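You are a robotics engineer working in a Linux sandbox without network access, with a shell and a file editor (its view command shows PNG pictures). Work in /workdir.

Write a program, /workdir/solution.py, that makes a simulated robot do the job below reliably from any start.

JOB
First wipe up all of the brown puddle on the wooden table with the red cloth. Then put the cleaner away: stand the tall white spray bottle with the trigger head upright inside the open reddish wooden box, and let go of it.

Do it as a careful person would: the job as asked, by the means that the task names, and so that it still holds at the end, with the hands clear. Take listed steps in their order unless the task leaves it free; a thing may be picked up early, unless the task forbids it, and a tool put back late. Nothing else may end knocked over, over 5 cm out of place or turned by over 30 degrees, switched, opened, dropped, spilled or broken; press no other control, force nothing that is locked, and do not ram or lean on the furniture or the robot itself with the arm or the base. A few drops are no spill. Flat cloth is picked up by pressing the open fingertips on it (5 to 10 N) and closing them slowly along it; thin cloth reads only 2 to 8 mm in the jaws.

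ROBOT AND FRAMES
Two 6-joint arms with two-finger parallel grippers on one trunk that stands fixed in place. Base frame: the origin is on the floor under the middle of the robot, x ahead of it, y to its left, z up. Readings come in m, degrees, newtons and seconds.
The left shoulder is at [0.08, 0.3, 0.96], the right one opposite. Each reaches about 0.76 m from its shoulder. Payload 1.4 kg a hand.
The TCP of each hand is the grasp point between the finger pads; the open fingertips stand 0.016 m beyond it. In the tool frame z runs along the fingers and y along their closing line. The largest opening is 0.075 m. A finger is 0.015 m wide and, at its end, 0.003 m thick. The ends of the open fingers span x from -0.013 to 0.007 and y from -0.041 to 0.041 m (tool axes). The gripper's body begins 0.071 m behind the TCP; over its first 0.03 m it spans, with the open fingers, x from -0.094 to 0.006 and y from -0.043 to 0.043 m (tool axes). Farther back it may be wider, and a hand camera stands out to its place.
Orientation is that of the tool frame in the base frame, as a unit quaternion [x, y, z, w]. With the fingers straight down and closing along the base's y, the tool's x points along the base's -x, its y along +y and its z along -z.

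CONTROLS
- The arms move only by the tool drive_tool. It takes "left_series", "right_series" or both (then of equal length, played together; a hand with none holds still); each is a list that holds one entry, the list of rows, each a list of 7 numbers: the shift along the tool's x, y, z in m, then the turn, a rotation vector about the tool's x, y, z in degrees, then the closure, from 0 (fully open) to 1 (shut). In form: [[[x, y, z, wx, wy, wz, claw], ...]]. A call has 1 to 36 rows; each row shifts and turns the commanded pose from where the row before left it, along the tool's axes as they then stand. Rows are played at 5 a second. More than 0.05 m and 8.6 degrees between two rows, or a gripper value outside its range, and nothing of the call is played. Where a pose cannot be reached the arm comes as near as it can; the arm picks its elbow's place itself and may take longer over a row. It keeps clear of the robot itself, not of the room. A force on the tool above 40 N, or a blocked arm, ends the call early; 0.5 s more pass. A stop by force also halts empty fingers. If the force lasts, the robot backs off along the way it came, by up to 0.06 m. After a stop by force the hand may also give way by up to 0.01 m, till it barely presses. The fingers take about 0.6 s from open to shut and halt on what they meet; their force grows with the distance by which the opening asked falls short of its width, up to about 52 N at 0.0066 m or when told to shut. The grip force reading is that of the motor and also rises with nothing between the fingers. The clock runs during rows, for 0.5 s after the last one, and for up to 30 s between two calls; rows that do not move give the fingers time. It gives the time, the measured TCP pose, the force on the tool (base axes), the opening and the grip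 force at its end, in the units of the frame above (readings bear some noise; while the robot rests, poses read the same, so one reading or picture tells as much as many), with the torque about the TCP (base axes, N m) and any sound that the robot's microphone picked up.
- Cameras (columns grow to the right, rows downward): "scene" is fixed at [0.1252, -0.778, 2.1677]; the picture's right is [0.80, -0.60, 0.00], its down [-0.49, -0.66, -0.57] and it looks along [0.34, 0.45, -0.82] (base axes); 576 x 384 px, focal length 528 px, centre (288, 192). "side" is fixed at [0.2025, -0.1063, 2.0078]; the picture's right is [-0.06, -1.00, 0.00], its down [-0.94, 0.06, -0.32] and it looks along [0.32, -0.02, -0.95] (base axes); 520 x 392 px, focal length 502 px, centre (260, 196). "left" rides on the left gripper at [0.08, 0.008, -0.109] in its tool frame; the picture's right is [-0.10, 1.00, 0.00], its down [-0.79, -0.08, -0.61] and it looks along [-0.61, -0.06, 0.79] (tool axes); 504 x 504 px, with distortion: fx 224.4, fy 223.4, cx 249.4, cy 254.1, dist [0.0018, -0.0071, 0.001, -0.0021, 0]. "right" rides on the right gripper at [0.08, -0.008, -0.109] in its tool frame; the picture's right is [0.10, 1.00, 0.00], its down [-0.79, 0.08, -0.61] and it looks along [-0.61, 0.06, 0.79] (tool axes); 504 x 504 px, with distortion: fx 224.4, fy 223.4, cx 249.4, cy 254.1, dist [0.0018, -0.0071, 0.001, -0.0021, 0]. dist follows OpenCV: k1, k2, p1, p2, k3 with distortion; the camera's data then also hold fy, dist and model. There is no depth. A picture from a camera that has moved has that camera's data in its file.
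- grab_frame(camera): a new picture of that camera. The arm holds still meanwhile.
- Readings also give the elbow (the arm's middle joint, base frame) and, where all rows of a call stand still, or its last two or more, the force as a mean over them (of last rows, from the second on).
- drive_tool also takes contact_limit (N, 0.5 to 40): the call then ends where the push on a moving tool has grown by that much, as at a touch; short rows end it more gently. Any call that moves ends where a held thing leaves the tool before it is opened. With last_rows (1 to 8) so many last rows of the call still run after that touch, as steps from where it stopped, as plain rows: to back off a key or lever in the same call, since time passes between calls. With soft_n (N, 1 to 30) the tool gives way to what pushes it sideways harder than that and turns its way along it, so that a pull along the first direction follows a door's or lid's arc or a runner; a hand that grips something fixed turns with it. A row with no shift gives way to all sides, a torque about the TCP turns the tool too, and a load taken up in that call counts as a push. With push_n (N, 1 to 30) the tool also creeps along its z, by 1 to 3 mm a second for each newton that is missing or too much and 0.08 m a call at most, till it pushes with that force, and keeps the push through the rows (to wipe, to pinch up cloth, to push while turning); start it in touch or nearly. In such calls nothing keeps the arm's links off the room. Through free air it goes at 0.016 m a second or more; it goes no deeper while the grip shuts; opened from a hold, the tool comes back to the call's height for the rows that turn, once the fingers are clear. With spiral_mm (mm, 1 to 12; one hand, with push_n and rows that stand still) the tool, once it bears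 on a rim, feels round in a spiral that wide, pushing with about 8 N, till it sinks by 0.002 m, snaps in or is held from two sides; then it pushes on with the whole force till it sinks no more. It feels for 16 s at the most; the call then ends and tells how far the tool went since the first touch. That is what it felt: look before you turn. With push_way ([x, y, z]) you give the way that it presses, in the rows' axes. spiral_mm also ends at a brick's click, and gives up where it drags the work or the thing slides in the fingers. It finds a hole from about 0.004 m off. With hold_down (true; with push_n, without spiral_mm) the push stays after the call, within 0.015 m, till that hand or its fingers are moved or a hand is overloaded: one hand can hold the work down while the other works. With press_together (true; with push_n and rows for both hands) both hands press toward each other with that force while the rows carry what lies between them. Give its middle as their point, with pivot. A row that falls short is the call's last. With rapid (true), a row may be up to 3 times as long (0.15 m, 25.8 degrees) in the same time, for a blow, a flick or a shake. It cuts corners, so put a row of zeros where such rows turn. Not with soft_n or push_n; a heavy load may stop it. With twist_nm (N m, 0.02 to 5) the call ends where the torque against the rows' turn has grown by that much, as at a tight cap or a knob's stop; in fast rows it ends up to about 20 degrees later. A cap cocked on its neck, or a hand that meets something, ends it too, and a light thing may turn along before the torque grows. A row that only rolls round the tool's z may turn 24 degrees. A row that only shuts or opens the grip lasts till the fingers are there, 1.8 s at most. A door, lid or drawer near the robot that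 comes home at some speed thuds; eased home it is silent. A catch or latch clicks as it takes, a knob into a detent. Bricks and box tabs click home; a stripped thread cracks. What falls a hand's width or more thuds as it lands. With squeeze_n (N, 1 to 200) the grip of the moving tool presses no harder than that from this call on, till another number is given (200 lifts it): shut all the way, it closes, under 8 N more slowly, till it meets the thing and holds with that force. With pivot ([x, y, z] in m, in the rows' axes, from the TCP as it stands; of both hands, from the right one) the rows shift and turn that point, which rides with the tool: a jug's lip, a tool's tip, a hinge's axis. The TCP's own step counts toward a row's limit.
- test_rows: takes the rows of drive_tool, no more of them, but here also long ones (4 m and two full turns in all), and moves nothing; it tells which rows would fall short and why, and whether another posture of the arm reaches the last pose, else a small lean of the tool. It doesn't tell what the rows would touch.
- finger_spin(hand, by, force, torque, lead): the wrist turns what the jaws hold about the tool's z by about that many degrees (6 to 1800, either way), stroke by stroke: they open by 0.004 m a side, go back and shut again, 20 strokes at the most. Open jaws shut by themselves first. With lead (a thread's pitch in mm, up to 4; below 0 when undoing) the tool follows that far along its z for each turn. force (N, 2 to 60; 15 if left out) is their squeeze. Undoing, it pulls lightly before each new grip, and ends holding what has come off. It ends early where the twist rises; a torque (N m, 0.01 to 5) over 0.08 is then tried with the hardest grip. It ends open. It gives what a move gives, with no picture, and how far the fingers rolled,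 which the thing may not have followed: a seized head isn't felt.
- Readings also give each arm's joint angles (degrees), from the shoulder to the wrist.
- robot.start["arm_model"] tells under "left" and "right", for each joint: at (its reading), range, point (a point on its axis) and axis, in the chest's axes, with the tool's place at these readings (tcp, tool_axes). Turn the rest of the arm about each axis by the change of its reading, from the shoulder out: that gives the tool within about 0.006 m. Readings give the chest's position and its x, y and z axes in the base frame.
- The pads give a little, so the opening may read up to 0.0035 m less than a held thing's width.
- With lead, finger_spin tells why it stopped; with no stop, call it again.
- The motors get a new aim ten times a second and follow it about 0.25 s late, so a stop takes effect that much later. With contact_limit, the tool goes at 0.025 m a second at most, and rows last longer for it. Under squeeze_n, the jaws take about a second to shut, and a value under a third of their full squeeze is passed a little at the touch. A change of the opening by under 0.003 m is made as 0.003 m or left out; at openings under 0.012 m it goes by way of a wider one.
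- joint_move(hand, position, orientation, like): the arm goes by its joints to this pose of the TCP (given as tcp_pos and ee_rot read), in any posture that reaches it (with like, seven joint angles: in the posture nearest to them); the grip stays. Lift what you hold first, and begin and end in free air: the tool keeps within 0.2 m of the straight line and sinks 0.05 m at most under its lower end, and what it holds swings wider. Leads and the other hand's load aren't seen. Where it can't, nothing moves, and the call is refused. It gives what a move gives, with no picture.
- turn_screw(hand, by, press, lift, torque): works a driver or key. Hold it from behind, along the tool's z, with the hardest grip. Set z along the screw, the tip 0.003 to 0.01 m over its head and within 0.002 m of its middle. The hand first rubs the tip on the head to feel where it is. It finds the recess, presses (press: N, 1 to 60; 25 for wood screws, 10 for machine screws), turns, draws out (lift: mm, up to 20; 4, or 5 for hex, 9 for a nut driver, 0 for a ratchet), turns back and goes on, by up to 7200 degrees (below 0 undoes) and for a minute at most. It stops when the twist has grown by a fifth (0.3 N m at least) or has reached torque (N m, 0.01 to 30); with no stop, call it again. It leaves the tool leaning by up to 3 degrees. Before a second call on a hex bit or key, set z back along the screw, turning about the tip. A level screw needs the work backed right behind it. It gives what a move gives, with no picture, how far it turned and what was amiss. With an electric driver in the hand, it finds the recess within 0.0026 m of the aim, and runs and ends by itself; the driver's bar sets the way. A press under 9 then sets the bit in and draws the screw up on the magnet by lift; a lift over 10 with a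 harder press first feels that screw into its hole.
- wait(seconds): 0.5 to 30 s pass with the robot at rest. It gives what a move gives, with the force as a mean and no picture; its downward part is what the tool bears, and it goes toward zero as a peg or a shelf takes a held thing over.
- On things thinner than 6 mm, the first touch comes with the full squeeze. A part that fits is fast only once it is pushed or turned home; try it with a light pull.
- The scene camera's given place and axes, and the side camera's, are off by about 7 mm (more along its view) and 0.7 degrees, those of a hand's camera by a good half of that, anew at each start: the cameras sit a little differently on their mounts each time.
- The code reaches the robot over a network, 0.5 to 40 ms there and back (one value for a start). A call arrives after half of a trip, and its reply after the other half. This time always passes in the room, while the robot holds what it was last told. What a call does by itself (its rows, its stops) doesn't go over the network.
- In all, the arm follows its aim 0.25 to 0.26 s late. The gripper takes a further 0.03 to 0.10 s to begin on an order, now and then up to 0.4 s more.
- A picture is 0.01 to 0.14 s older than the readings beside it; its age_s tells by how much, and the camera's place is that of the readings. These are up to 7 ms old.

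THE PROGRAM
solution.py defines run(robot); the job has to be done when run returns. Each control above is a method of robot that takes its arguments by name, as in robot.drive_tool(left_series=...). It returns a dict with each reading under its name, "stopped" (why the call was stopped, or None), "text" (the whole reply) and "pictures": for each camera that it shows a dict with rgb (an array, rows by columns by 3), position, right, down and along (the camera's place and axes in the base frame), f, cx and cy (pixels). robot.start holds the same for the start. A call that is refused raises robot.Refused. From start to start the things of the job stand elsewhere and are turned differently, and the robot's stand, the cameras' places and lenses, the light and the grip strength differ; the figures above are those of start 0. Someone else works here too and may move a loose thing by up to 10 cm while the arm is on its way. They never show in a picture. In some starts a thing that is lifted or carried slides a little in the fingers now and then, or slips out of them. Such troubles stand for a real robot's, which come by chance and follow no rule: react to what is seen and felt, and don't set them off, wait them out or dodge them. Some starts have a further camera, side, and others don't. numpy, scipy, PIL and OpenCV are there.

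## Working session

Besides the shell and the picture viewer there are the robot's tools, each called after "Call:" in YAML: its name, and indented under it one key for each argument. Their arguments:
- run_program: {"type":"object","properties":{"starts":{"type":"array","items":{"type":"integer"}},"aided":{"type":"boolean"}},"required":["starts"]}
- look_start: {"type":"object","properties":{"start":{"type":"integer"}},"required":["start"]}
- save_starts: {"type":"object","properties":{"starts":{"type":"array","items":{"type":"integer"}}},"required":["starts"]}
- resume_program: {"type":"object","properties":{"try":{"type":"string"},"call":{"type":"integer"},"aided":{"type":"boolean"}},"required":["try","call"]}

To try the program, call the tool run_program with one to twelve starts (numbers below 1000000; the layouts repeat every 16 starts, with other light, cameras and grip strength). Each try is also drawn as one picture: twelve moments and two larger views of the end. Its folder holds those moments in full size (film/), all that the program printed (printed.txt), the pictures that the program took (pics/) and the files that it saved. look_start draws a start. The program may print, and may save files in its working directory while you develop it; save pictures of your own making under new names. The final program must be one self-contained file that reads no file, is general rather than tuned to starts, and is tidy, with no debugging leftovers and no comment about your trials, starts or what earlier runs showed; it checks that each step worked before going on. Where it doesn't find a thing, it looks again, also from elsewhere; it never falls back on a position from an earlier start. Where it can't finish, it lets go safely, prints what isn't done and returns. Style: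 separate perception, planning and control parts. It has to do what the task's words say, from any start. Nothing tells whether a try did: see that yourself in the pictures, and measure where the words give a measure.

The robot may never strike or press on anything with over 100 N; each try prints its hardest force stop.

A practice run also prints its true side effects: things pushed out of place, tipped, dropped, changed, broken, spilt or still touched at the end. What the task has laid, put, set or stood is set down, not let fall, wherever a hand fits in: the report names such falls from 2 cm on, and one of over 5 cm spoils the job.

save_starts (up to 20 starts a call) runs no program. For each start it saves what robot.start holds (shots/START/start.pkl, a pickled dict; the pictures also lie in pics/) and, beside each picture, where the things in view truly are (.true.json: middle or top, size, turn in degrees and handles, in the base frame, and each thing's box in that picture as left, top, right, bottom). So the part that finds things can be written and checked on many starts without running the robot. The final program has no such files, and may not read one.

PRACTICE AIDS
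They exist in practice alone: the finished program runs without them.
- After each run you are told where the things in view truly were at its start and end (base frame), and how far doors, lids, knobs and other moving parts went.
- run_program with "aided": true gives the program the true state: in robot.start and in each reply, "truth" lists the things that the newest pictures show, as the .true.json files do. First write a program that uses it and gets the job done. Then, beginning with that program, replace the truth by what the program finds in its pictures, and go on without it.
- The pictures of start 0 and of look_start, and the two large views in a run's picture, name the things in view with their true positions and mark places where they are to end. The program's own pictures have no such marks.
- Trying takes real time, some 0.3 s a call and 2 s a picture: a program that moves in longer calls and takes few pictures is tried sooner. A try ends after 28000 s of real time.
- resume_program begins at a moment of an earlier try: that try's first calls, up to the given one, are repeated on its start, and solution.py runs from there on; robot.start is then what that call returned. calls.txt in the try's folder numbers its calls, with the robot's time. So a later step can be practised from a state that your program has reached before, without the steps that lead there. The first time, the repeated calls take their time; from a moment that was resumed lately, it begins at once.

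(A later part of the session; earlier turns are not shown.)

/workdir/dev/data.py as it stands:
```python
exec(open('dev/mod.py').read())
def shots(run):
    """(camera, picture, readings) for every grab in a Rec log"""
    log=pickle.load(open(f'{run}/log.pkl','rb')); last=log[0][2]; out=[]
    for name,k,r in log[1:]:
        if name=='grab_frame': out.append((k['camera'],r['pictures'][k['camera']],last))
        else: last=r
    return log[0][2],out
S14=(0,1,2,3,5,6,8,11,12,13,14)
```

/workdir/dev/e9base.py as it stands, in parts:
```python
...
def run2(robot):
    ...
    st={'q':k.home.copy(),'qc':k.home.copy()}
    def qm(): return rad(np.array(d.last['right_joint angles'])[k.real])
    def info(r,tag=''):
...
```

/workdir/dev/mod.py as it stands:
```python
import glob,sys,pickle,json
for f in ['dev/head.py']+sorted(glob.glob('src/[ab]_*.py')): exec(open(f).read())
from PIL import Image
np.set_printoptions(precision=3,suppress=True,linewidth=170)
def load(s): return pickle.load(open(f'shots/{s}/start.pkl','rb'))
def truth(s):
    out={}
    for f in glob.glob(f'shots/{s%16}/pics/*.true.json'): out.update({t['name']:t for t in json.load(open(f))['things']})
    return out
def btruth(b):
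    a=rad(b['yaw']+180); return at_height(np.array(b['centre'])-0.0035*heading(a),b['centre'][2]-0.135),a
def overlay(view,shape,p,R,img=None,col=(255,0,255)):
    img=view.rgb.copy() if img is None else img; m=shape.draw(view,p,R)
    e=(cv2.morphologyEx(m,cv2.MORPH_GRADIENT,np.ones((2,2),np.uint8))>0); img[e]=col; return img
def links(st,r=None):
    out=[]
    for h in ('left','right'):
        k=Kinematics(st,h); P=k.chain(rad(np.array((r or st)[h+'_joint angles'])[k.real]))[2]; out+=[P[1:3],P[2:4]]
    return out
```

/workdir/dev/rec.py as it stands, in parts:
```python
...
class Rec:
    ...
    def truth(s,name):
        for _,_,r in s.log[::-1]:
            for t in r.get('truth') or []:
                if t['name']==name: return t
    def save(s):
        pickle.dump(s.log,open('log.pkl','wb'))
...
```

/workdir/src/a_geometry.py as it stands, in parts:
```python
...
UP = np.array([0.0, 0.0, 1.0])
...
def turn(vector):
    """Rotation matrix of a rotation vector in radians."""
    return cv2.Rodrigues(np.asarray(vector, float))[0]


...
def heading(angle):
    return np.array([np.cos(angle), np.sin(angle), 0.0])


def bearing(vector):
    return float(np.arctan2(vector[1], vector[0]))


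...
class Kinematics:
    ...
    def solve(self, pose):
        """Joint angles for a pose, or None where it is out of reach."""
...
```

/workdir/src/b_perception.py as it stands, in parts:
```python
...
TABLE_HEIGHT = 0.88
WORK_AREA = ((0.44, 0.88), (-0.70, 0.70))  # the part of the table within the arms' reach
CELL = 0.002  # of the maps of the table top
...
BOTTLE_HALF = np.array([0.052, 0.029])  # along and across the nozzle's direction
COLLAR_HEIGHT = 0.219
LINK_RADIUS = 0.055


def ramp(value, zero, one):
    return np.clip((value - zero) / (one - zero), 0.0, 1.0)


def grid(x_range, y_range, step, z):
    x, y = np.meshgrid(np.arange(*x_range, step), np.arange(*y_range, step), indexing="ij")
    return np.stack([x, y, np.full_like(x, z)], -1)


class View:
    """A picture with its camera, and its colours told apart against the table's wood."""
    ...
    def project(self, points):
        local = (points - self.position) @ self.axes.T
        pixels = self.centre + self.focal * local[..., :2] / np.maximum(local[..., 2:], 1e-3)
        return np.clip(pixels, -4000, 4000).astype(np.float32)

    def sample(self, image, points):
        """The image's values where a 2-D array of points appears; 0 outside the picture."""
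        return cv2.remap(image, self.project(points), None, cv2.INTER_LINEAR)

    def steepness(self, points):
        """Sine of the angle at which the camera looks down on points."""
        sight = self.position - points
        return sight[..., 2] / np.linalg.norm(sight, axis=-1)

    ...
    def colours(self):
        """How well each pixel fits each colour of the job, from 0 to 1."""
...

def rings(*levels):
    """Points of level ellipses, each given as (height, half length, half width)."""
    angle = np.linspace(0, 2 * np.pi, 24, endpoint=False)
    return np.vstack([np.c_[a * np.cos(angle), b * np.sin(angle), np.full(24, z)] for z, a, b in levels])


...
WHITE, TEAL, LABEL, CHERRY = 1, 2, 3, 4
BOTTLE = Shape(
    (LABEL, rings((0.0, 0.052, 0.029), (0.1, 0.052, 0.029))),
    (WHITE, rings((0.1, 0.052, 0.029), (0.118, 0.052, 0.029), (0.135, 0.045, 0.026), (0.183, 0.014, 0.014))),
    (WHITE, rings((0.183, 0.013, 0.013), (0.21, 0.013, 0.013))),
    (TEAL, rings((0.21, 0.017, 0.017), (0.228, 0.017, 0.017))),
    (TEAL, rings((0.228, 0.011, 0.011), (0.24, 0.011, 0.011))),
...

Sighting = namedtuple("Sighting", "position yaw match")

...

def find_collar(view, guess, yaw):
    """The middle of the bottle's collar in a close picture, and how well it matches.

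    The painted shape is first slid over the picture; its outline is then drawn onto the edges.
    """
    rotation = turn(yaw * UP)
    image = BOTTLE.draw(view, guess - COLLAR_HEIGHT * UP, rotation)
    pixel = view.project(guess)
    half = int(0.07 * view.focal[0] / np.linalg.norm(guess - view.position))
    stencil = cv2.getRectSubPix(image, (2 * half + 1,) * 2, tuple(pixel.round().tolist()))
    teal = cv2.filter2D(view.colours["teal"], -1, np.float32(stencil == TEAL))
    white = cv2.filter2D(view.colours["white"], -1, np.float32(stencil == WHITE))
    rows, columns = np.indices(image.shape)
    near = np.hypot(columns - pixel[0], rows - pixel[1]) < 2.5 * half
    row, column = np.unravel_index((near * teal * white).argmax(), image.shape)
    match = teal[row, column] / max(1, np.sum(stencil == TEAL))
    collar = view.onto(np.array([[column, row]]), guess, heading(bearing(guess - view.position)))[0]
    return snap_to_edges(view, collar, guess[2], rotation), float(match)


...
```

```bash
cd /workdir && python - <<'EOF'
s=open('src/b_perception.py').read()
i=s.index('def find_collar')
new='''def find_collar(view, guess, yaw, leeway):
    """The middle of the bottle's collar in a close picture, within the leeway of a guess.

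    Teal spots of the collar's size are tried in turn; the one whose outline fits best is taken.
    """
    step = 0.002
    facing = heading(bearing(guess - view.position))
    span = (-leeway - 0.03, leeway + 0.03)
    plane = guess + grid(span, span, step, 0.0) @ np.array([UP, np.cross(UP, facing), facing])
    teal = cv2.blur(view.sample(view.colours["teal"], plane - 0.012 * facing), (13, 7))
    around = np.roll(teal, 10, 0) + np.roll(teal, 15, 1) + np.roll(teal, -15, 1)
    spots = (teal - around)[15:-15, 15:-15].ravel()
    places = plane[15:-15, 15:-15].reshape(-1, 3)
    found = []
    for _ in range(4):
        place = places[spots.argmax()]
        if spots.max() > 0.1:
            found.append(trace_outline(view, place, yaw))
        spots[np.linalg.norm(places - place, axis=1) < 0.015] = 0
    return max(found, key=lambda sighting: sighting.match, default=Sighting(guess, yaw, 0.0))


def trace_outline(view, collar, yaw):
    """Shift and lean the bottle till its outline lies on the picture's edges."""
    picture = cv2.GaussianBlur(np.sqrt(view.rgb.astype(np.float32)), (0, 0), 0.7)
    expected = np.r_[collar, 0.0, 0.0, yaw]
    leeway = np.array([0.03, 0.03, 0.03, rad(3), rad(3), rad(3)])
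    state = expected.copy()

    def rotation(state):
        return turn([*state[3:5], 0]) @ turn(state[5] * UP)

    def pixels_of(state, points):
        return view.project(points @ rotation(state).T + state[:3])

    for reach in (14, 12, 10, 8, 7, 6, 5, 4, 4):
        points, normals = outline((view.position - state[:3]) @ rotation(state))
        pixels = pixels_of(state, points)
        normals = (normals @ rotation(state).T @ view.axes.T)[:, :2]
        normals /= np.linalg.norm(normals, axis=1, keepdims=True)
        offsets = np.arange(-reach, reach + 0.1, 0.25)
        across = np.float32(pixels[:, None] + offsets[:, None] * normals[:, None])
        samples = cv2.remap(picture, across, None, cv2.INTER_CUBIC, borderMode=cv2.BORDER_REPLICATE)
        slope = np.linalg.norm(np.gradient(samples, 0.25, axis=1), axis=2) * np.exp(-0.5 * (offsets / reach) ** 2)
        misses = offsets[slope.argmax(1)]
        weights = ramp(slope.max(1), 0.2, 0.8) / (1 + (misses / (0.35 * reach)) ** 2)
        shifts = np.array([pixels_of(state + nudge, points) - pixels for nudge in 1e-3 * np.eye(6)])
        jacobian = (shifts * normals).sum(2).T / 1e-3
        stiffness = jacobian.T * weights @ jacobian + np.diag((0.3 * reach / leeway) ** 2)
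        pull = jacobian.T * weights @ misses + (expected - state) * (0.3 * reach / leeway) ** 2
        state += np.linalg.solve(stiffness, pull)
    return Sighting(state[:3], state[5], float(weights.mean()))


def outline(eye):
    """Points on the edges of the shoulder, neck and collar as seen from the eye, and their normals.

    All are given in the bottle's own axes, from the middle of its collar.
    """
    points, normals = [], []
    for profile in (BOTTLE_PROFILE, COLLAR_PROFILE):
        heights = np.arange(profile[0, 0], profile[-1, 0], 0.002) + 0.001
        levels = np.c_[heights - COLLAR_HEIGHT, *(np.interp(heights, profile[:, 0], half) for half in profile.T[1:])]
        skin = rings(*levels, count=90).reshape(len(levels), -1, 3)
        outward = np.cross(np.gradient(skin, axis=1), np.gradient(skin, axis=0))
        seen = ((eye - skin) * outward).sum(2) > 0
        grazed = seen & ~(np.roll(seen, 1, 1) & np.roll(seen, -1, 1))
        points.append(skin[grazed])
        normals.append(outward[grazed])
    height, radius, _ = COLLAR_PROFILE[0]
    outward = np.array([heading(bearing(eye) + angle) for angle in np.linspace(-0.7, 0.7, 15)])
    rim = radius * outward + (height - COLLAR_HEIGHT) * UP
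    return np.vstack([*points, rim]), np.vstack([*normals, np.cross(rim - eye, np.cross(UP, outward))])
'''
s=s[:i]+new
s=s.replace('''def rings(*levels):
    """Points of level ellipses, each given as (height, half length, half width)."""
    angle = np.linspace(0, 2 * np.pi, 24, endpoint=False)
    return np.vstack([np.c_[a * np.cos(angle), b * np.sin(angle), np.full(24, z)] for z, a, b in levels])''','''def rings(*levels, count=24):
    """Points of level ellipses, each given as (height, half length, half width)."""
    angle = np.linspace(0, 2 * np.pi, count, endpoint=False)
    return np.vstack([np.c_[a * np.cos(angle), b * np.sin(angle), np.full(count, z)] for z, a, b in levels])''')
s=s.replace('''COLLAR_HEIGHT = 0.219
''','''COLLAR_HEIGHT = 0.219
# Height, half length and half width of the bottle from its label up, and of its collar.
BOTTLE_PROFILE = np.array([(110, 52, 29), (120, 48, 27.3), (145, 34.7, 20.2), (172, 19.7, 19),
                           (180, 15.7, 16), (187, 13.5, 13.5), (210, 13.5, 13.5)]) / 1000
COLLAR_PROFILE = np.array([(210, 16, 16), (228, 16, 16)]) / 1000
''')
s=s.replace('''    (LABEL, rings((0.0, 0.052, 0.029), (0.1, 0.052, 0.029))),
    (WHITE, rings((0.1, 0.052, 0.029), (0.118, 0.052, 0.029), (0.135, 0.045, 0.026), (0.183, 0.014, 0.014))),
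    (WHITE, rings((0.183, 0.013, 0.013), (0.21, 0.013, 0.013))),
    (TEAL, rings((0.21, 0.017, 0.017), (0.228, 0.017, 0.017))),''','''    (LABEL, rings((0.0, *BOTTLE_HALF), BOTTLE_PROFILE[0])),
    (WHITE, rings(*BOTTLE_PROFILE[:-1])),
    (WHITE, rings(*BOTTLE_PROFILE[-2:])),
    (TEAL, rings(*COLLAR_PROFILE)),''')
open('src/b_perception.py','w').write(s)
EOF
python --version
cat > dev/tneck.py <<'EOF'
exec(open('dev/data.py').read())
import time
rng=np.random.default_rng(0); V=[]
for s in S14:
    st,sh=shots(f'runs/014_start{s}')
    V+=[(s,i,p,r) for i,(p,r) in enumerate([(p,r) for c,p,r in sh if c=='right'][1:])]
for s in (4,7,10,15):
    log=pickle.load(open(f'runs/008_start{s}/log.pkl','rb')); last=log[0]; n=0
    for r in log[1:]:
        if 'right_tcp_pos' in r: last=r
        if 'right' in (r.get('pictures') or {}) and n<4: V.append((s,n,r['pictures']['right'],last)); n+=1
t=time.time()
for s,i,pic,last in V:
    p,a=btruth(truth(s)['spray bottle']); c0=p+COLLAR_HEIGHT*UP
    v=View(pic); R=Rotation.from_quat(last['right_ee_rot']).as_matrix(); tcp=np.array(last['right_tcp_pos']); res=[]; M=[]
    for k in range(6):
        g=c0+(k>0)*np.r_[rng.normal(0,0.012,2),0]; yaw=a+(k>0)*rng.normal(0,rad(6))
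        f=find_collar(v,g,yaw,0.07); res.append(R.T@(f.position-c0)); M.append(f.match)
    res=np.array(res)*1000
    if i==0: print(); print(s,end=' ')
    print('| %.2f'%((c0-tcp)@R[:,2]),res[0].round().astype(int),'~%d'%np.abs(res-res[0]).max(),'%.2f'%min(M),end=' ')
print('\n',(time.time()-t)/len(V)/6)
EOF
python dev/tneck.py
```

```text
Python 3.13.15

0 | 0.16 [-2  8 -6] ~0 0.87 | 0.12 [-2  8 -4] ~0 0.84 | 0.08 [ -2   7 -13] ~0 0.89 | 0.05 [ -3   7 -10] ~0 0.88 
1 | 0.16 [ 2 -5  2] ~1 0.87 | 0.12 [ 2 -7  3] ~0 0.83 | 0.08 [ 2 -6  2] ~0 0.90 | 0.05 [ 1 -5  4] ~0 0.81 
2 | 0.16 [ 3 -5 -1] ~1 0.88 | 0.12 [ 3 -3 -2] ~0 0.90 | 0.08 [ 2 -2 -1] ~0 0.88 | 0.05 [ 2 -2 -3] ~0 0.89 
3 | 0.16 [ 41 -16   8] ~1 0.87 | 0.12 [ 39 -15  10] ~1 0.87 | 0.08 [ 35 -14  10] ~1 0.84 | 0.05 [ 30 -14  10] ~0 0.84 
5 | 0.16 [-21  19 -24] ~14 0.72 | 0.12 [-19  21 -19] ~4 0.68 | 0.08 [-21  22 -16] ~8 0.67 | 0.05 [-22  22 -16] ~2 0.68 
6 | 0.16 [25 -3 -2] ~1 0.84 | 0.12 [24  0 -5] ~0 0.85 | 0.08 [21  1 -3] ~1 0.88 | 0.05 [20  2 -2] ~0 0.81 
8 | 0.16 [  3   7 -11] ~1 0.83 | 0.12 [ 3  8 -8] ~0 0.79 | 0.08 [  2   6 -12] ~1 0.90 | 0.05 [ 1  6 -9] ~0 0.89 
11 | 0.16 [ -9   7 -21] ~3 0.88 | 0.12 [ -9   8 -19] ~1 0.86 | 0.08 [ -8   9 -18] ~1 0.88 | 0.05 [ -7   9 -19] ~1 0.87 
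12 | 0.16 [  7  -1 -16] ~0 0.88 | 0.12 [  7   2 -12] ~1 0.87 | 0.08 [ 6  3 -9] ~0 0.84 | 0.05 [ 4  4 -9] ~0 0.85 
13 | 0.16 [37  0  8] ~0 0.84 | 0.12 [36 -2  8] ~0 0.89 | 0.08 [34 -1 10] ~0 0.87 | 0.05 [32  0 11] ~0 0.84 
14 | 0.16 [ 10  -6 -12] ~0 0.88 | 0.12 [ 9 -5 -8] ~0 0.91 | 0.08 [ 8 -4 -5] ~0 0.89 | 0.05 [ 8 -2 -3] ~0 0.86 
4 | 0.12 [-3 -3 -9] ~1 0.88 | 0.06 [-2 -6 -9] ~0 0.86 | 0.04 [-2 -8 -9] ~0 0.86 | 0.01 [-3 -9 -7] ~0 0.81 
7 | 0.13 [-19   2 -17] ~0 0.89 | 0.07 [-16   1 -13] ~0 0.85 | 0.04 [-15   2 -11] ~1 0.83 | 0.01 [-15   3  -6] ~0 0.79 
10 | 0.12 [ 6  4 -4] ~0 0.91 | 0.06 [5 0 1] ~0 0.89 | 0.04 [ 6 -2  2] ~0 0.85 | 0.01 [ 5 -3  5] ~0 0.82 
15 | 0.12 [-9 -5 -6] ~1 0.88 | 0.06 [-9 -7 -4] ~0 0.86 | 0.03 [-7 -8 -5] ~0 0.83 | 0.00 [-7 -8 -4] ~2 0.60 
 0.06564347280396356
```

```bash
cd /workdir && cat > /tmp/a.py <<'EOF'
exec(open('dev/data.py').read())
src=open('src/b_perception.py').read().replace('    return Sighting(state[:3], state[5]','    PX.append((float(weights.mean()),pixels,state))\n    return Sighting(state[:3], state[5]'); exec(src)
s=5; st,sh=shots(f'runs/014_start{s}'); p,a=btruth(truth(s)['spray bottle']); c0=p+COLLAR_HEIGHT*UP; ims=[]
print(truth(s)['spray bottle'])
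for c,pic,r in [x for x in sh if x[0]=='right'][1:]:
    v=View(pic); PX=[]; find_collar(v,c0,a,0.07); m,px,state=max(PX,key=lambda x:x[0]); print(m,np.degrees(state[3:]-[0,0,a]),r['right_joint angles'],np.degrees(a)); im=cv2.resize(v.rgb,None,fx=1.5,fy=1.5)
    for u in (px+.5)*1.5-.5: cv2.circle(im,(int(round(u[0])),int(round(u[1]))),1,(255,0,255),-1)
    ims.append(im[:480,165:585])
Image.fromarray(np.hstack(ims)).save('v/a.png')
EOF
python /tmp/a.py
```

```text
{'name': 'spray bottle', 'centre': [0.558, -0.113, 1.015], 'size': [0.111, 0.058, 0.27], 'yaw': -43.0, 'tilt': 0, 'foot_top_z': [0.88, 1.15]}
0.8460001527195334 [-4.774 -7.89  -0.238] [-10.8, -9.3, 0.0, 136.5, -37.3, 32.2, -0.4] 137.0
0.7032779413157795 [-10.92    0.745   3.891] [-4.9, -4.0, 0.0, 132.8, -38.6, 38.0, -0.2] 137.0
0.6925735972395138 [-8.536 -0.297  4.121] [0.6, 1.7, 0.0, 127.1, -39.1, 43.5, 0.0] 137.0
0.6991674466424113 [-4.81  -3.736  0.499] [4.0, 6.3, 0.0, 122.2, -38.9, 46.9, 0.0] 137.0
```

View /workdir/v/a.png

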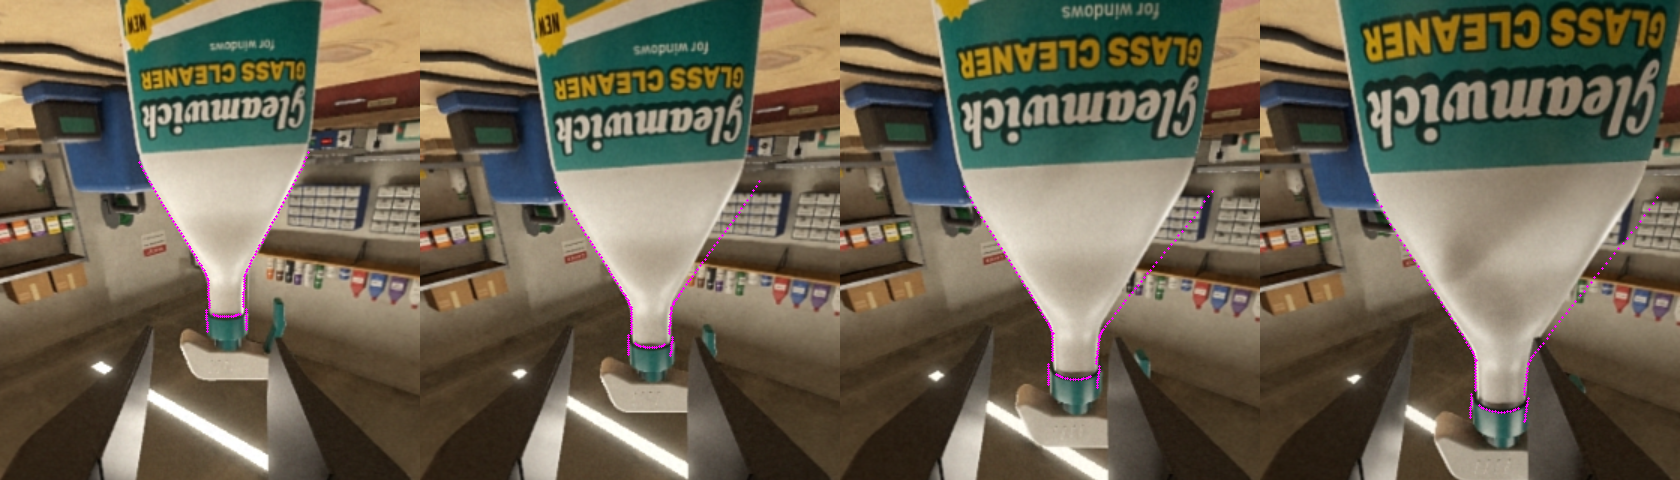

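```bash
cd /workdir && python - <<'EOF'
s=open('src/b_perception.py').read()
s=s.replace('''Sighting = namedtuple("Sighting", "position yaw match")''','''# A thing's place and turn, how well the picture bears them out, and the way up along it.
Sighting = namedtuple("Sighting", "position yaw match axis", defaults=(UP,))''')
s=s.replace('''            found.append(trace_outline(view, place, yaw))
''','''            found += [trace_outline(view, place, yaw, lean * facing) for lean in rad([-7, 0, 7])]
''')
s=s.replace('''def trace_outline(view, collar, yaw):''','''def trace_outline(view, collar, yaw, lean):''')
s=s.replace('''    expected = np.r_[collar, 0.0, 0.0, yaw]
    leeway = np.array([0.03, 0.03, 0.03, rad(3), rad(3), rad(3)])''','''    expected = np.r_[collar, lean[:2], yaw]
    leeway = np.array([0.03, 0.03, 0.03, rad(2), rad(2), rad(3)])''')
s=s.replace('''    return Sighting(state[:3], state[5], float(weights.mean()))''','''    return Sighting(state[:3], state[5], float(weights.mean()), rotation(state)[:, 2])''')
s=s.replace('''        levels = np.c_[heights - COLLAR_HEIGHT, *(np.interp(heights, profile[:, 0], half) for half in profile.T[1:])]
        skin = rings(*levels, count=90).reshape(len(levels), -1, 3)
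''','''        levels = np.transpose([np.interp(heights, profile[:, 0], column) for column in profile.T])
        skin = rings(*levels, count=90).reshape(len(levels), -1, 3) - COLLAR_HEIGHT * UP
''')
s=s.replace('''def rings(*levels''','''def disc(radius):
    size = 2 * round(radius / CELL) + 1
    return cv2.getStructuringElement(cv2.MORPH_ELLIPSE, (size, size))


def find_patch(view, colour, area, height=TABLE_HEIGHT):
    """The points of the largest patch of a colour that lies on the bare wood within an area."""
    cells = grid(*area, CELL, height)
    mask = np.uint8((view.sample(view.colours[colour], cells) > 0.5) & (view.steepness(cells) > 0.2))
    mask = cv2.morphologyEx(mask, cv2.MORPH_OPEN, disc(0.004))
    mask = cv2.morphologyEx(mask, cv2.MORPH_CLOSE, disc(0.012))
    wood = view.sample(view.colours["wood"], cells)
    box = view.sample(view.colours["box"], cells)
    count, labels = cv2.connectedComponents(mask)
    patches = [np.empty((0, 3))]
    for label in range(1, count):
        patch = np.uint8(labels == label)
        border = cv2.dilate(patch, disc(0.025)) > cv2.dilate(patch, disc(0.012))
        if wood[border].sum() > 0.3 * border.sum() > 2 * box[border].sum():
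            patches.append(cells[patch > 0])
    return max(patches, key=len)


def rings(*levels''',1)
open('src/b_perception.py','w').write(s)
EOF
sed -i "s/print('| %.2f'%((c0-tcp)@R\[:,2\]),res\[0\].round().astype(int),/print('| %.2f'%((c0-tcp)@R[:,2]),res[0].round().astype(int),np.degrees(R.T@f.axis)[1:].round().astype(int),/; s/for k in range(6)/for k in range(3)/" dev/tneck.py
python dev/tneck.py
cat > dev/tpatch.py <<'EOF'
exec(open('dev/data.py').read())
import os
def desc(P,ref): return '%4d %s'%(len(P)*CELL**2*1e4,((P.mean(0)-ref)[:2]*1000).round().astype(int)) if len(P) else 'none'
for s in range(int(sys.argv[1]),int(sys.argv[2])):
    st=load(s); cl=np.array(truth(s)['solvent cloth']['centre']); o=[]
    for cn in ('side','scene'):
        v=View(st['pictures'][cn]); o+=[cn,desc(find_patch(v,'cloth',WORK_AREA),cl),desc(find_patch(v,'puddle',WORK_AREA),cl+[0,0.195,0])]
    print(s,*o,sep='\t')
EOF
python dev/tpatch.py 0 76
```

```text
0 | 0.16 [-3  8 -6] [-1  1] ~0 0.88 | 0.12 [-2  8 -4] [0 1] ~0 0.86 | 0.08 [ -1   7 -13] [ 0 -2] ~0 0.91 | 0.05 [ -3   6 -10] [ 0 -2] ~0 0.89 
1 | 0.16 [ 2 -5  2] [-3  0] ~0 0.87 | 0.12 [ 2 -7  3] [-2  0] ~0 0.84 | 0.08 [ 2 -6  3] [-2 -1] ~0 0.90 | 0.05 [ 1 -5  4] [-2 -2] ~0 0.81 
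2 | 0.16 [ 3 -5 -1] [-2  0] ~0 0.89 | 0.12 [ 3 -3 -1] [-1  0] ~1 0.91 | 0.08 [ 2 -2 -1] [-2  0] ~0 0.89 | 0.05 [ 2 -2 -3] [-1 -2] ~0 0.89 
3 | 0.16 [ 41 -16   8] [-7 -2] ~0 0.88 | 0.12 [ 39 -15   9] [-6  1] ~0 0.87 | 0.08 [ 36 -14  10] [-6  4] ~0 0.84 | 0.05 [ 30 -14  10] [-6  2] ~0 0.85 
5 | 0.16 [-21  19 -24] [ 8 -1] ~1 0.84 | 0.12 [-21  22 -23] [ 8 -3] ~1 0.82 | 0.08 [-20  22 -24] [ 8 -5] ~0 0.86 | 0.05 [-21  23 -21] [ 7 -5] ~1 0.83 
6 | 0.16 [25 -2 -3] [1 1] ~0 0.85 | 0.12 [24 -1 -5] [1 1] ~0 0.86 | 0.08 [22  1 -3] [1 0] ~0 0.89 | 0.05 [20  2 -2] [1 0] ~0 0.82 
8 | 0.16 [  3   7 -12] [-2  0] ~3 0.84 | 0.12 [ 3  8 -8] [-2  1] ~0 0.82 | 0.08 [  2   6 -11] [-3 -3] ~0 0.92 | 0.05 [ 1  6 -8] [-3 -2] ~1 0.90 
11 | 0.16 [ -9   7 -20] [ 2 -2] ~1 0.87 | 0.12 [ -9   8 -18] [ 1 -1] ~1 0.86 | 0.08 [ -8   9 -18] [ 1 -1] ~0 0.89 | 0.05 [ -7   9 -19] [ 0 -3] ~3 0.82 
12 | 0.16 [  7   0 -16] [2 0] ~0 0.88 | 0.12 [  7   2 -13] [ 1 -1] ~0 0.88 | 0.08 [ 7  3 -9] [ 1 -2] ~2 0.85 | 0.05 [ 4  4 -9] [ 1 -2] ~0 0.86 
13 | 0.16 [37  0  8] [3 0] ~0 0.87 | 0.12 [36 -2  8] [3 0] ~0 0.88 | 0.08 [34 -1 10] [3 0] ~0 0.86 | 0.05 [32  0 11] [2 1] ~0 0.84 
14 | 0.16 [ 10  -6 -13] [-2 -2] ~1 0.89 | 0.12 [10 -5 -9] [-2 -1] ~0 0.91 | 0.08 [ 8 -4 -5] [-2 -1] ~0 0.92 | 0.05 [ 8 -2 -3] [-2  1] ~0 0.90 
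4 | 0.12 [-3 -3 -9] [-2  0] ~0 0.89 | 0.06 [-2 -6 -9] [-2  3] ~0 0.84 | 0.04 [-2 -8 -8] [-1  0] ~0 0.85 | 0.01 [-3 -9 -7] [-2  0] ~0 0.81 
7 | 0.13 [-19   2 -16] [-4 -4] ~0 0.89 | 0.07 [-16   1 -13] [-3 -3] ~0 0.86 | 0.04 [-15   2 -11] [-3 -3] ~0 0.82 | 0.01 [-14   3  -6] [-3 -2] ~0 0.80 
10 | 0.12 [ 5  4 -3] [ 1 -4] ~0 0.91 | 0.06 [5 0 1] [ 2 -2] ~0 0.90 | 0.04 [ 6 -2  2] [ 1 -1] ~0 0.86 | 0.01 [ 5 -3  5] [2 0] ~0 0.82 
15 | 0.12 [-9 -5 -7] [-2 -1] ~1 0.89 | 0.06 [-9 -7 -3] [-1  0] ~0 0.85 | 0.03 [-7 -8 -5] [-1  0] ~0 0.83 | 0.00 [-7 -8 -4] [-3  0] ~0 0.79 
 0.09616553121142918
0	side	 274 [15 -1]	  40 [ -1 -11]	scene	 212 [41 19]	  44 [ 3 27]
1	side	 276 [ 6 12]	  22 [-9 -8]	scene	 227 [9 8]	  50 [-15  -2]
2	side	 268 [-9  4]	  49 [-22   4]	scene	 275 [-4  5]	  48 [-15   3]
3	side	 274 [21  2]	  39 [ 7 -6]	scene	 289 [ 0 15]	  46 [-14  15]
4	side	 267 [-12   2]	  44 [-27  -1]	scene	 155 [-42   1]	  41 [-10 -11]
5	side	 274 [-5 -6]	  46 [-18 -12]	scene	 299 [-10  -4]	  41 [-19  -6]
6	side	 279 [ 9 -3]	  44 [ -5 -10]	scene	 274 [10  6]	  43 [-5 12]
7	side	 285 [ 2 -5]	  40 [-12   0]	scene	 280 [ 7 -8]	  44 [ -3 -14]
8	side	 274 [ 1 -8]	  47 [-12 -11]	scene	 276 [-16   3]	  41 [-32  -1]
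9	side	 280 [17  4]	  43 [ 4 -3]	scene	 284 [-7 -1]	  42 [-15  -9]
10	side	 266 [2 5]	  46 [-12   2]	scene	 209 [ 27 -11]	none
11	side	 267 [-9 -4]	  44 [-23  -7]	scene	 277 [ 7 -7]	  53 [-5 -6]
12	side	 274 [0 0]	  21 [-14 -22]	scene	 306 [-10  28]	  37 [-25  26]
13	side	 270 [ 7 -1]	  50 [-7 -5]	scene	 283 [ 10 -15]	  34 [  4 -24]
14	side	 267 [-4  6]	  28 [-17  19]	scene	 289 [-6 21]	  48 [-19  21]
15	side	 271 [-2  1]	  10 [-12 -34]	scene	 291 [ 5 11]	  42 [-6 13]
16	side	 251 [12 10]	  30 [ -9 -10]	scene	 262 [ 3 -5]	  33 [-6  4]
17	side	 274 [3 4]	  38 [-11  -7]	scene	 290 [ 6 -5]	  48 [-8 -3]
18	side	 269 [-2  2]	  40 [-17  -8]	scene	 291 [-10  -5]	  42 [-20  -4]
19	side	 278 [4 8]	  29 [-10  -8]	scene	 279 [2 6]	  41 [-5  0]
20	side	 270 [1 3]	  39 [-11  -8]	scene	  47 [ 88 -16]	  38 [-11  -8]
21	side	 266 [ 2 -3]	  34 [-16 -13]	scene	 307 [-6 -4]	  42 [-18  -1]
22	side	 272 [14 -3]	  46 [ 2 -9]	scene	 300 [-8  8]	  42 [-18   5]
23	side	 265 [-2 -3]	  52 [-16  -6]	scene	 254 [-11  12]	  44 [-21   9]
24	side	 265 [7 6]	  49 [-5  5]	scene	 224 [-30   9]	  37 [-18   6]
25	side	 281 [9 1]	  41 [-4 -8]	scene	 292 [11  3]	  48 [-2  2]
26	side	 272 [-6  1]	  37 [-19 -10]	scene	 177 [ 31 -18]	  40 [-21 -21]
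27	side	 268 [-7  0]	  31 [-24   2]	scene	 204 [32 15]	  42 [-13  11]
28	side	 274 [-1  7]	  38 [-19   3]	scene	 284 [13  7]	  33 [ 5 -1]
29	side	 268 [-12   3]	  49 [-26   2]	scene	 276 [  9 -11]	  52 [-1 -9]
30	side	 271 [12 13]	  34 [-3 25]	scene	 196 [-14  14]	  39 [-5 -4]
31	side	 260 [  5 -11]	  41 [-11 -10]	scene	 312 [-33  -8]	  41 [-41  -5]
32	side	 273 [4 1]	  51 [-8 -2]	scene	 209 [27 -2]	  35 [-11   2]
33	side	 267 [0 5]	  42 [-15   4]	scene	 206 [ 4 23]	  48 [-18   3]
34	side	 274 [-7  8]	  40 [-20  -1]	scene	 271 [  6 -19]	  37 [ -3 -30]
35	side	 270 [-1  7]	  47 [-14   3]	scene	 246 [15 -6]	  50 [ -4 -14]
36	side	 262 [ -9 -11]	  47 [-22 -14]	scene	 189 [42 17]	  35 [-6 13]
37	side	 284 [ 14 -14]	  36 [  1 -27]	scene	 284 [12 -9]	  50 [ 0 -9]
38	side	 271 [1 3]	  47 [-10  -3]	scene	 269 [-10 -31]	  43 [-22 -39]
39	side	 269 [4 0]	  45 [-10  -4]	scene	 301 [-16  21]	  42 [-29  19]
40	side	 272 [-2 -8]	  34 [-20 -19]	scene	 284 [ 3 -6]	  35 [-4 -8]
41	side	 286 [1 9]	  41 [-12  15]	scene	 278 [  8 -13]	  48 [ -3 -16]
42	side	 277 [-3  1]	  49 [-15  -2]	scene	 270 [-1 -1]	  29 [-2  7]
43	side	 255 [-3 20]	  10 [-24  50]	scene	 203 [ 44 -36]	  39 [  4 -15]
44	side	 269 [2 9]	  50 [-11   7]	scene	 292 [13 19]	  43 [ 2 21]
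45	side	 265 [ 1 -6]	  47 [-12  -8]	scene	 235 [25 27]	  38 [-3 21]
46	side	 277 [-2  7]	  44 [-15   0]	scene	 189 [-30   0]	  41 [-17 -12]
47	side	 266 [-9 -2]	  13 [-23  23]	scene	 288 [-2  0]	  45 [-14  -1]
48	side	 232 [15 -1]	  17 [-8 13]	scene	 274 [ 23 -15]	  38 [ 8 -3]
49	side	 279 [ 9 -6]	  48 [-5 -9]	scene	 239 [12 15]	  49 [-12   8]
50	side	 272 [-8  4]	  20 [-24 -21]	scene	 269 [  6 -13]	  41 [ -9 -19]
51	side	 269 [-3 -1]	  28 [-24   2]	scene	 223 [19  9]	  48 [-8  0]
52	side	 271 [-3 -3]	  39 [-21   0]	scene	 286 [  3 -12]	  38 [ -8 -19]
53	side	 277 [ -1 -11]	  51 [-13 -14]	scene	 283 [22 -1]	  35 [16  8]
54	side	 267 [3 7]	  43 [-9 -2]	scene	 269 [-22 -25]	  38 [-35 -33]
55	side	 264 [-1 -4]	  46 [-14  -8]	scene	 257 [  7 -15]	  37 [-7 -9]
56	side	 273 [0 1]	  38 [-14   5]	scene	 281 [ -1 -11]	  46 [-12 -12]
57	side	 275 [-4 11]	  34 [-16  -3]	scene	 270 [4 6]	  49 [-9  7]
58	side	 282 [19 -4]	  16 [  4 -30]	scene	 265 [-2  9]	  49 [-15   8]
59	side	 275 [-4 -3]	  40 [-18 -14]	scene	 273 [13 -6]	  47 [  3 -12]
60	side	 258 [-1  4]	  46 [-16   1]	scene	 291 [ 4 -3]	  35 [-10  -5]
61	side	 266 [ 0 -9]	  45 [-14 -12]	scene	 295 [11 25]	  44 [-2 27]
62	side	 269 [5 2]	  36 [ -9 -11]	scene	 151 [-16  48]	  39 [ 2 23]
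63	side	 269 [-1  8]	  41 [-14  -1]	scene	 306 [25 26]	  44 [12 28]
64	side	 267 [10 -5]	  49 [-2 -9]	scene	 170 [ 45 -25]	  41 [  2 -15]
65	side	 266 [-15  10]	  47 [-29  11]	scene	 278 [  9 -11]	  50 [ -3 -10]
66	side	 257 [-5  8]	  48 [-17   6]	scene	 286 [3 8]	  45 [-5  3]
67	side	 272 [5 5]	  49 [-7  2]	scene	 300 [-29  18]	  41 [-42  16]
68	side	 262 [-8 -3]	  46 [-22  -5]	scene	 253 [41 16]	  41 [22  7]
69	side	 273 [ 1 -2]	  19 [-8 17]	scene	 286 [15  0]	  22 [-6  0]
70	side	 254 [14 -2]	  50 [ 1 -5]	scene	 278 [ -8 -18]	  49 [-22 -14]
71	side	 260 [-3 -9]	  48 [-17 -14]	scene	 187 [33 12]	  28 [-10   5]
72	side	 268 [ 5 -3]	  44 [-9 -2]	scene	 292 [-2 -5]	  40 [-16 -12]
73	side	 263 [-9  3]	  38 [-25   8]	scene	 290 [10 -6]	  38 [  0 -13]
74	side	 262 [-9 -2]	  44 [-25 -12]	scene	 267 [-1 -1]	  51 [-11  -3]
75	side	 271 [-3  7]	  41 [-19   6]	scene	 270 [ 11 -14]	  46 [  4 -17]
```

```bash
cd /workdir && cat > dev/vpatch.py <<'EOF'
exec(open('dev/data.py').read())
def tile(v,c,colour='puddle',half=0.11):
    area=((c[0]-half,c[0]+half),(c[1]-half,c[1]+half)); g=grid(*area,0.001,TABLE_HEIGHT)[:int(half*2000),:int(half*2000)]
    a=v.sample(v.rgb,g); b=np.dstack([v.sample(v.colours[k],g) for k in (colour,'wood','grey')])*[255,110,255]; b=b.astype(np.uint8)
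    P=find_patch(v,colour,area); m=np.zeros(a.shape[:2],np.uint8)
    for p in P: cv2.circle(m,(int((p[1]-area[1][0])*1000),int((p[0]-area[0][0])*1000)),1,1,-1)
    m=cv2.morphologyEx(m,cv2.MORPH_CLOSE,np.ones((3,3),np.uint8)); b[cv2.morphologyEx(m,cv2.MORPH_GRADIENT,np.ones((2,2),np.uint8))>0]=255
    return np.hstack([a[::-1,::-1],b[::-1,::-1]])
def show(T,n=4):
    while len(T)%n: T.append(T[0]*0)
    Image.fromarray(np.vstack([np.hstack(T[i:i+n]) for i in range(0,len(T),n)])).save('v/a.png')
if __name__=='__main__':
    T=[]
    for a in sys.argv[1:]:
        s,cn=a.split(':'); s=int(s); c=np.array(truth(s)['solvent cloth']['centre'])+[-0.012,0.193,0]
        T.append(tile(View(load(s)['pictures'][cn] if cn!='hand' else [p for c_,p,r in shots(f'runs/014_start{s}')[1] if c_=='left'][1]),c))
    show(T)
EOF
python dev/vpatch.py 10:scene 15:side 43:side 47:side 69:side 69:scene 58:side 71:scene 0:hand 1:hand 2:hand 3:hand 5:hand 6:hand 8:hand 11:hand 12:hand 13:hand 14:hand 42:scene
```

```text
(no output)
```

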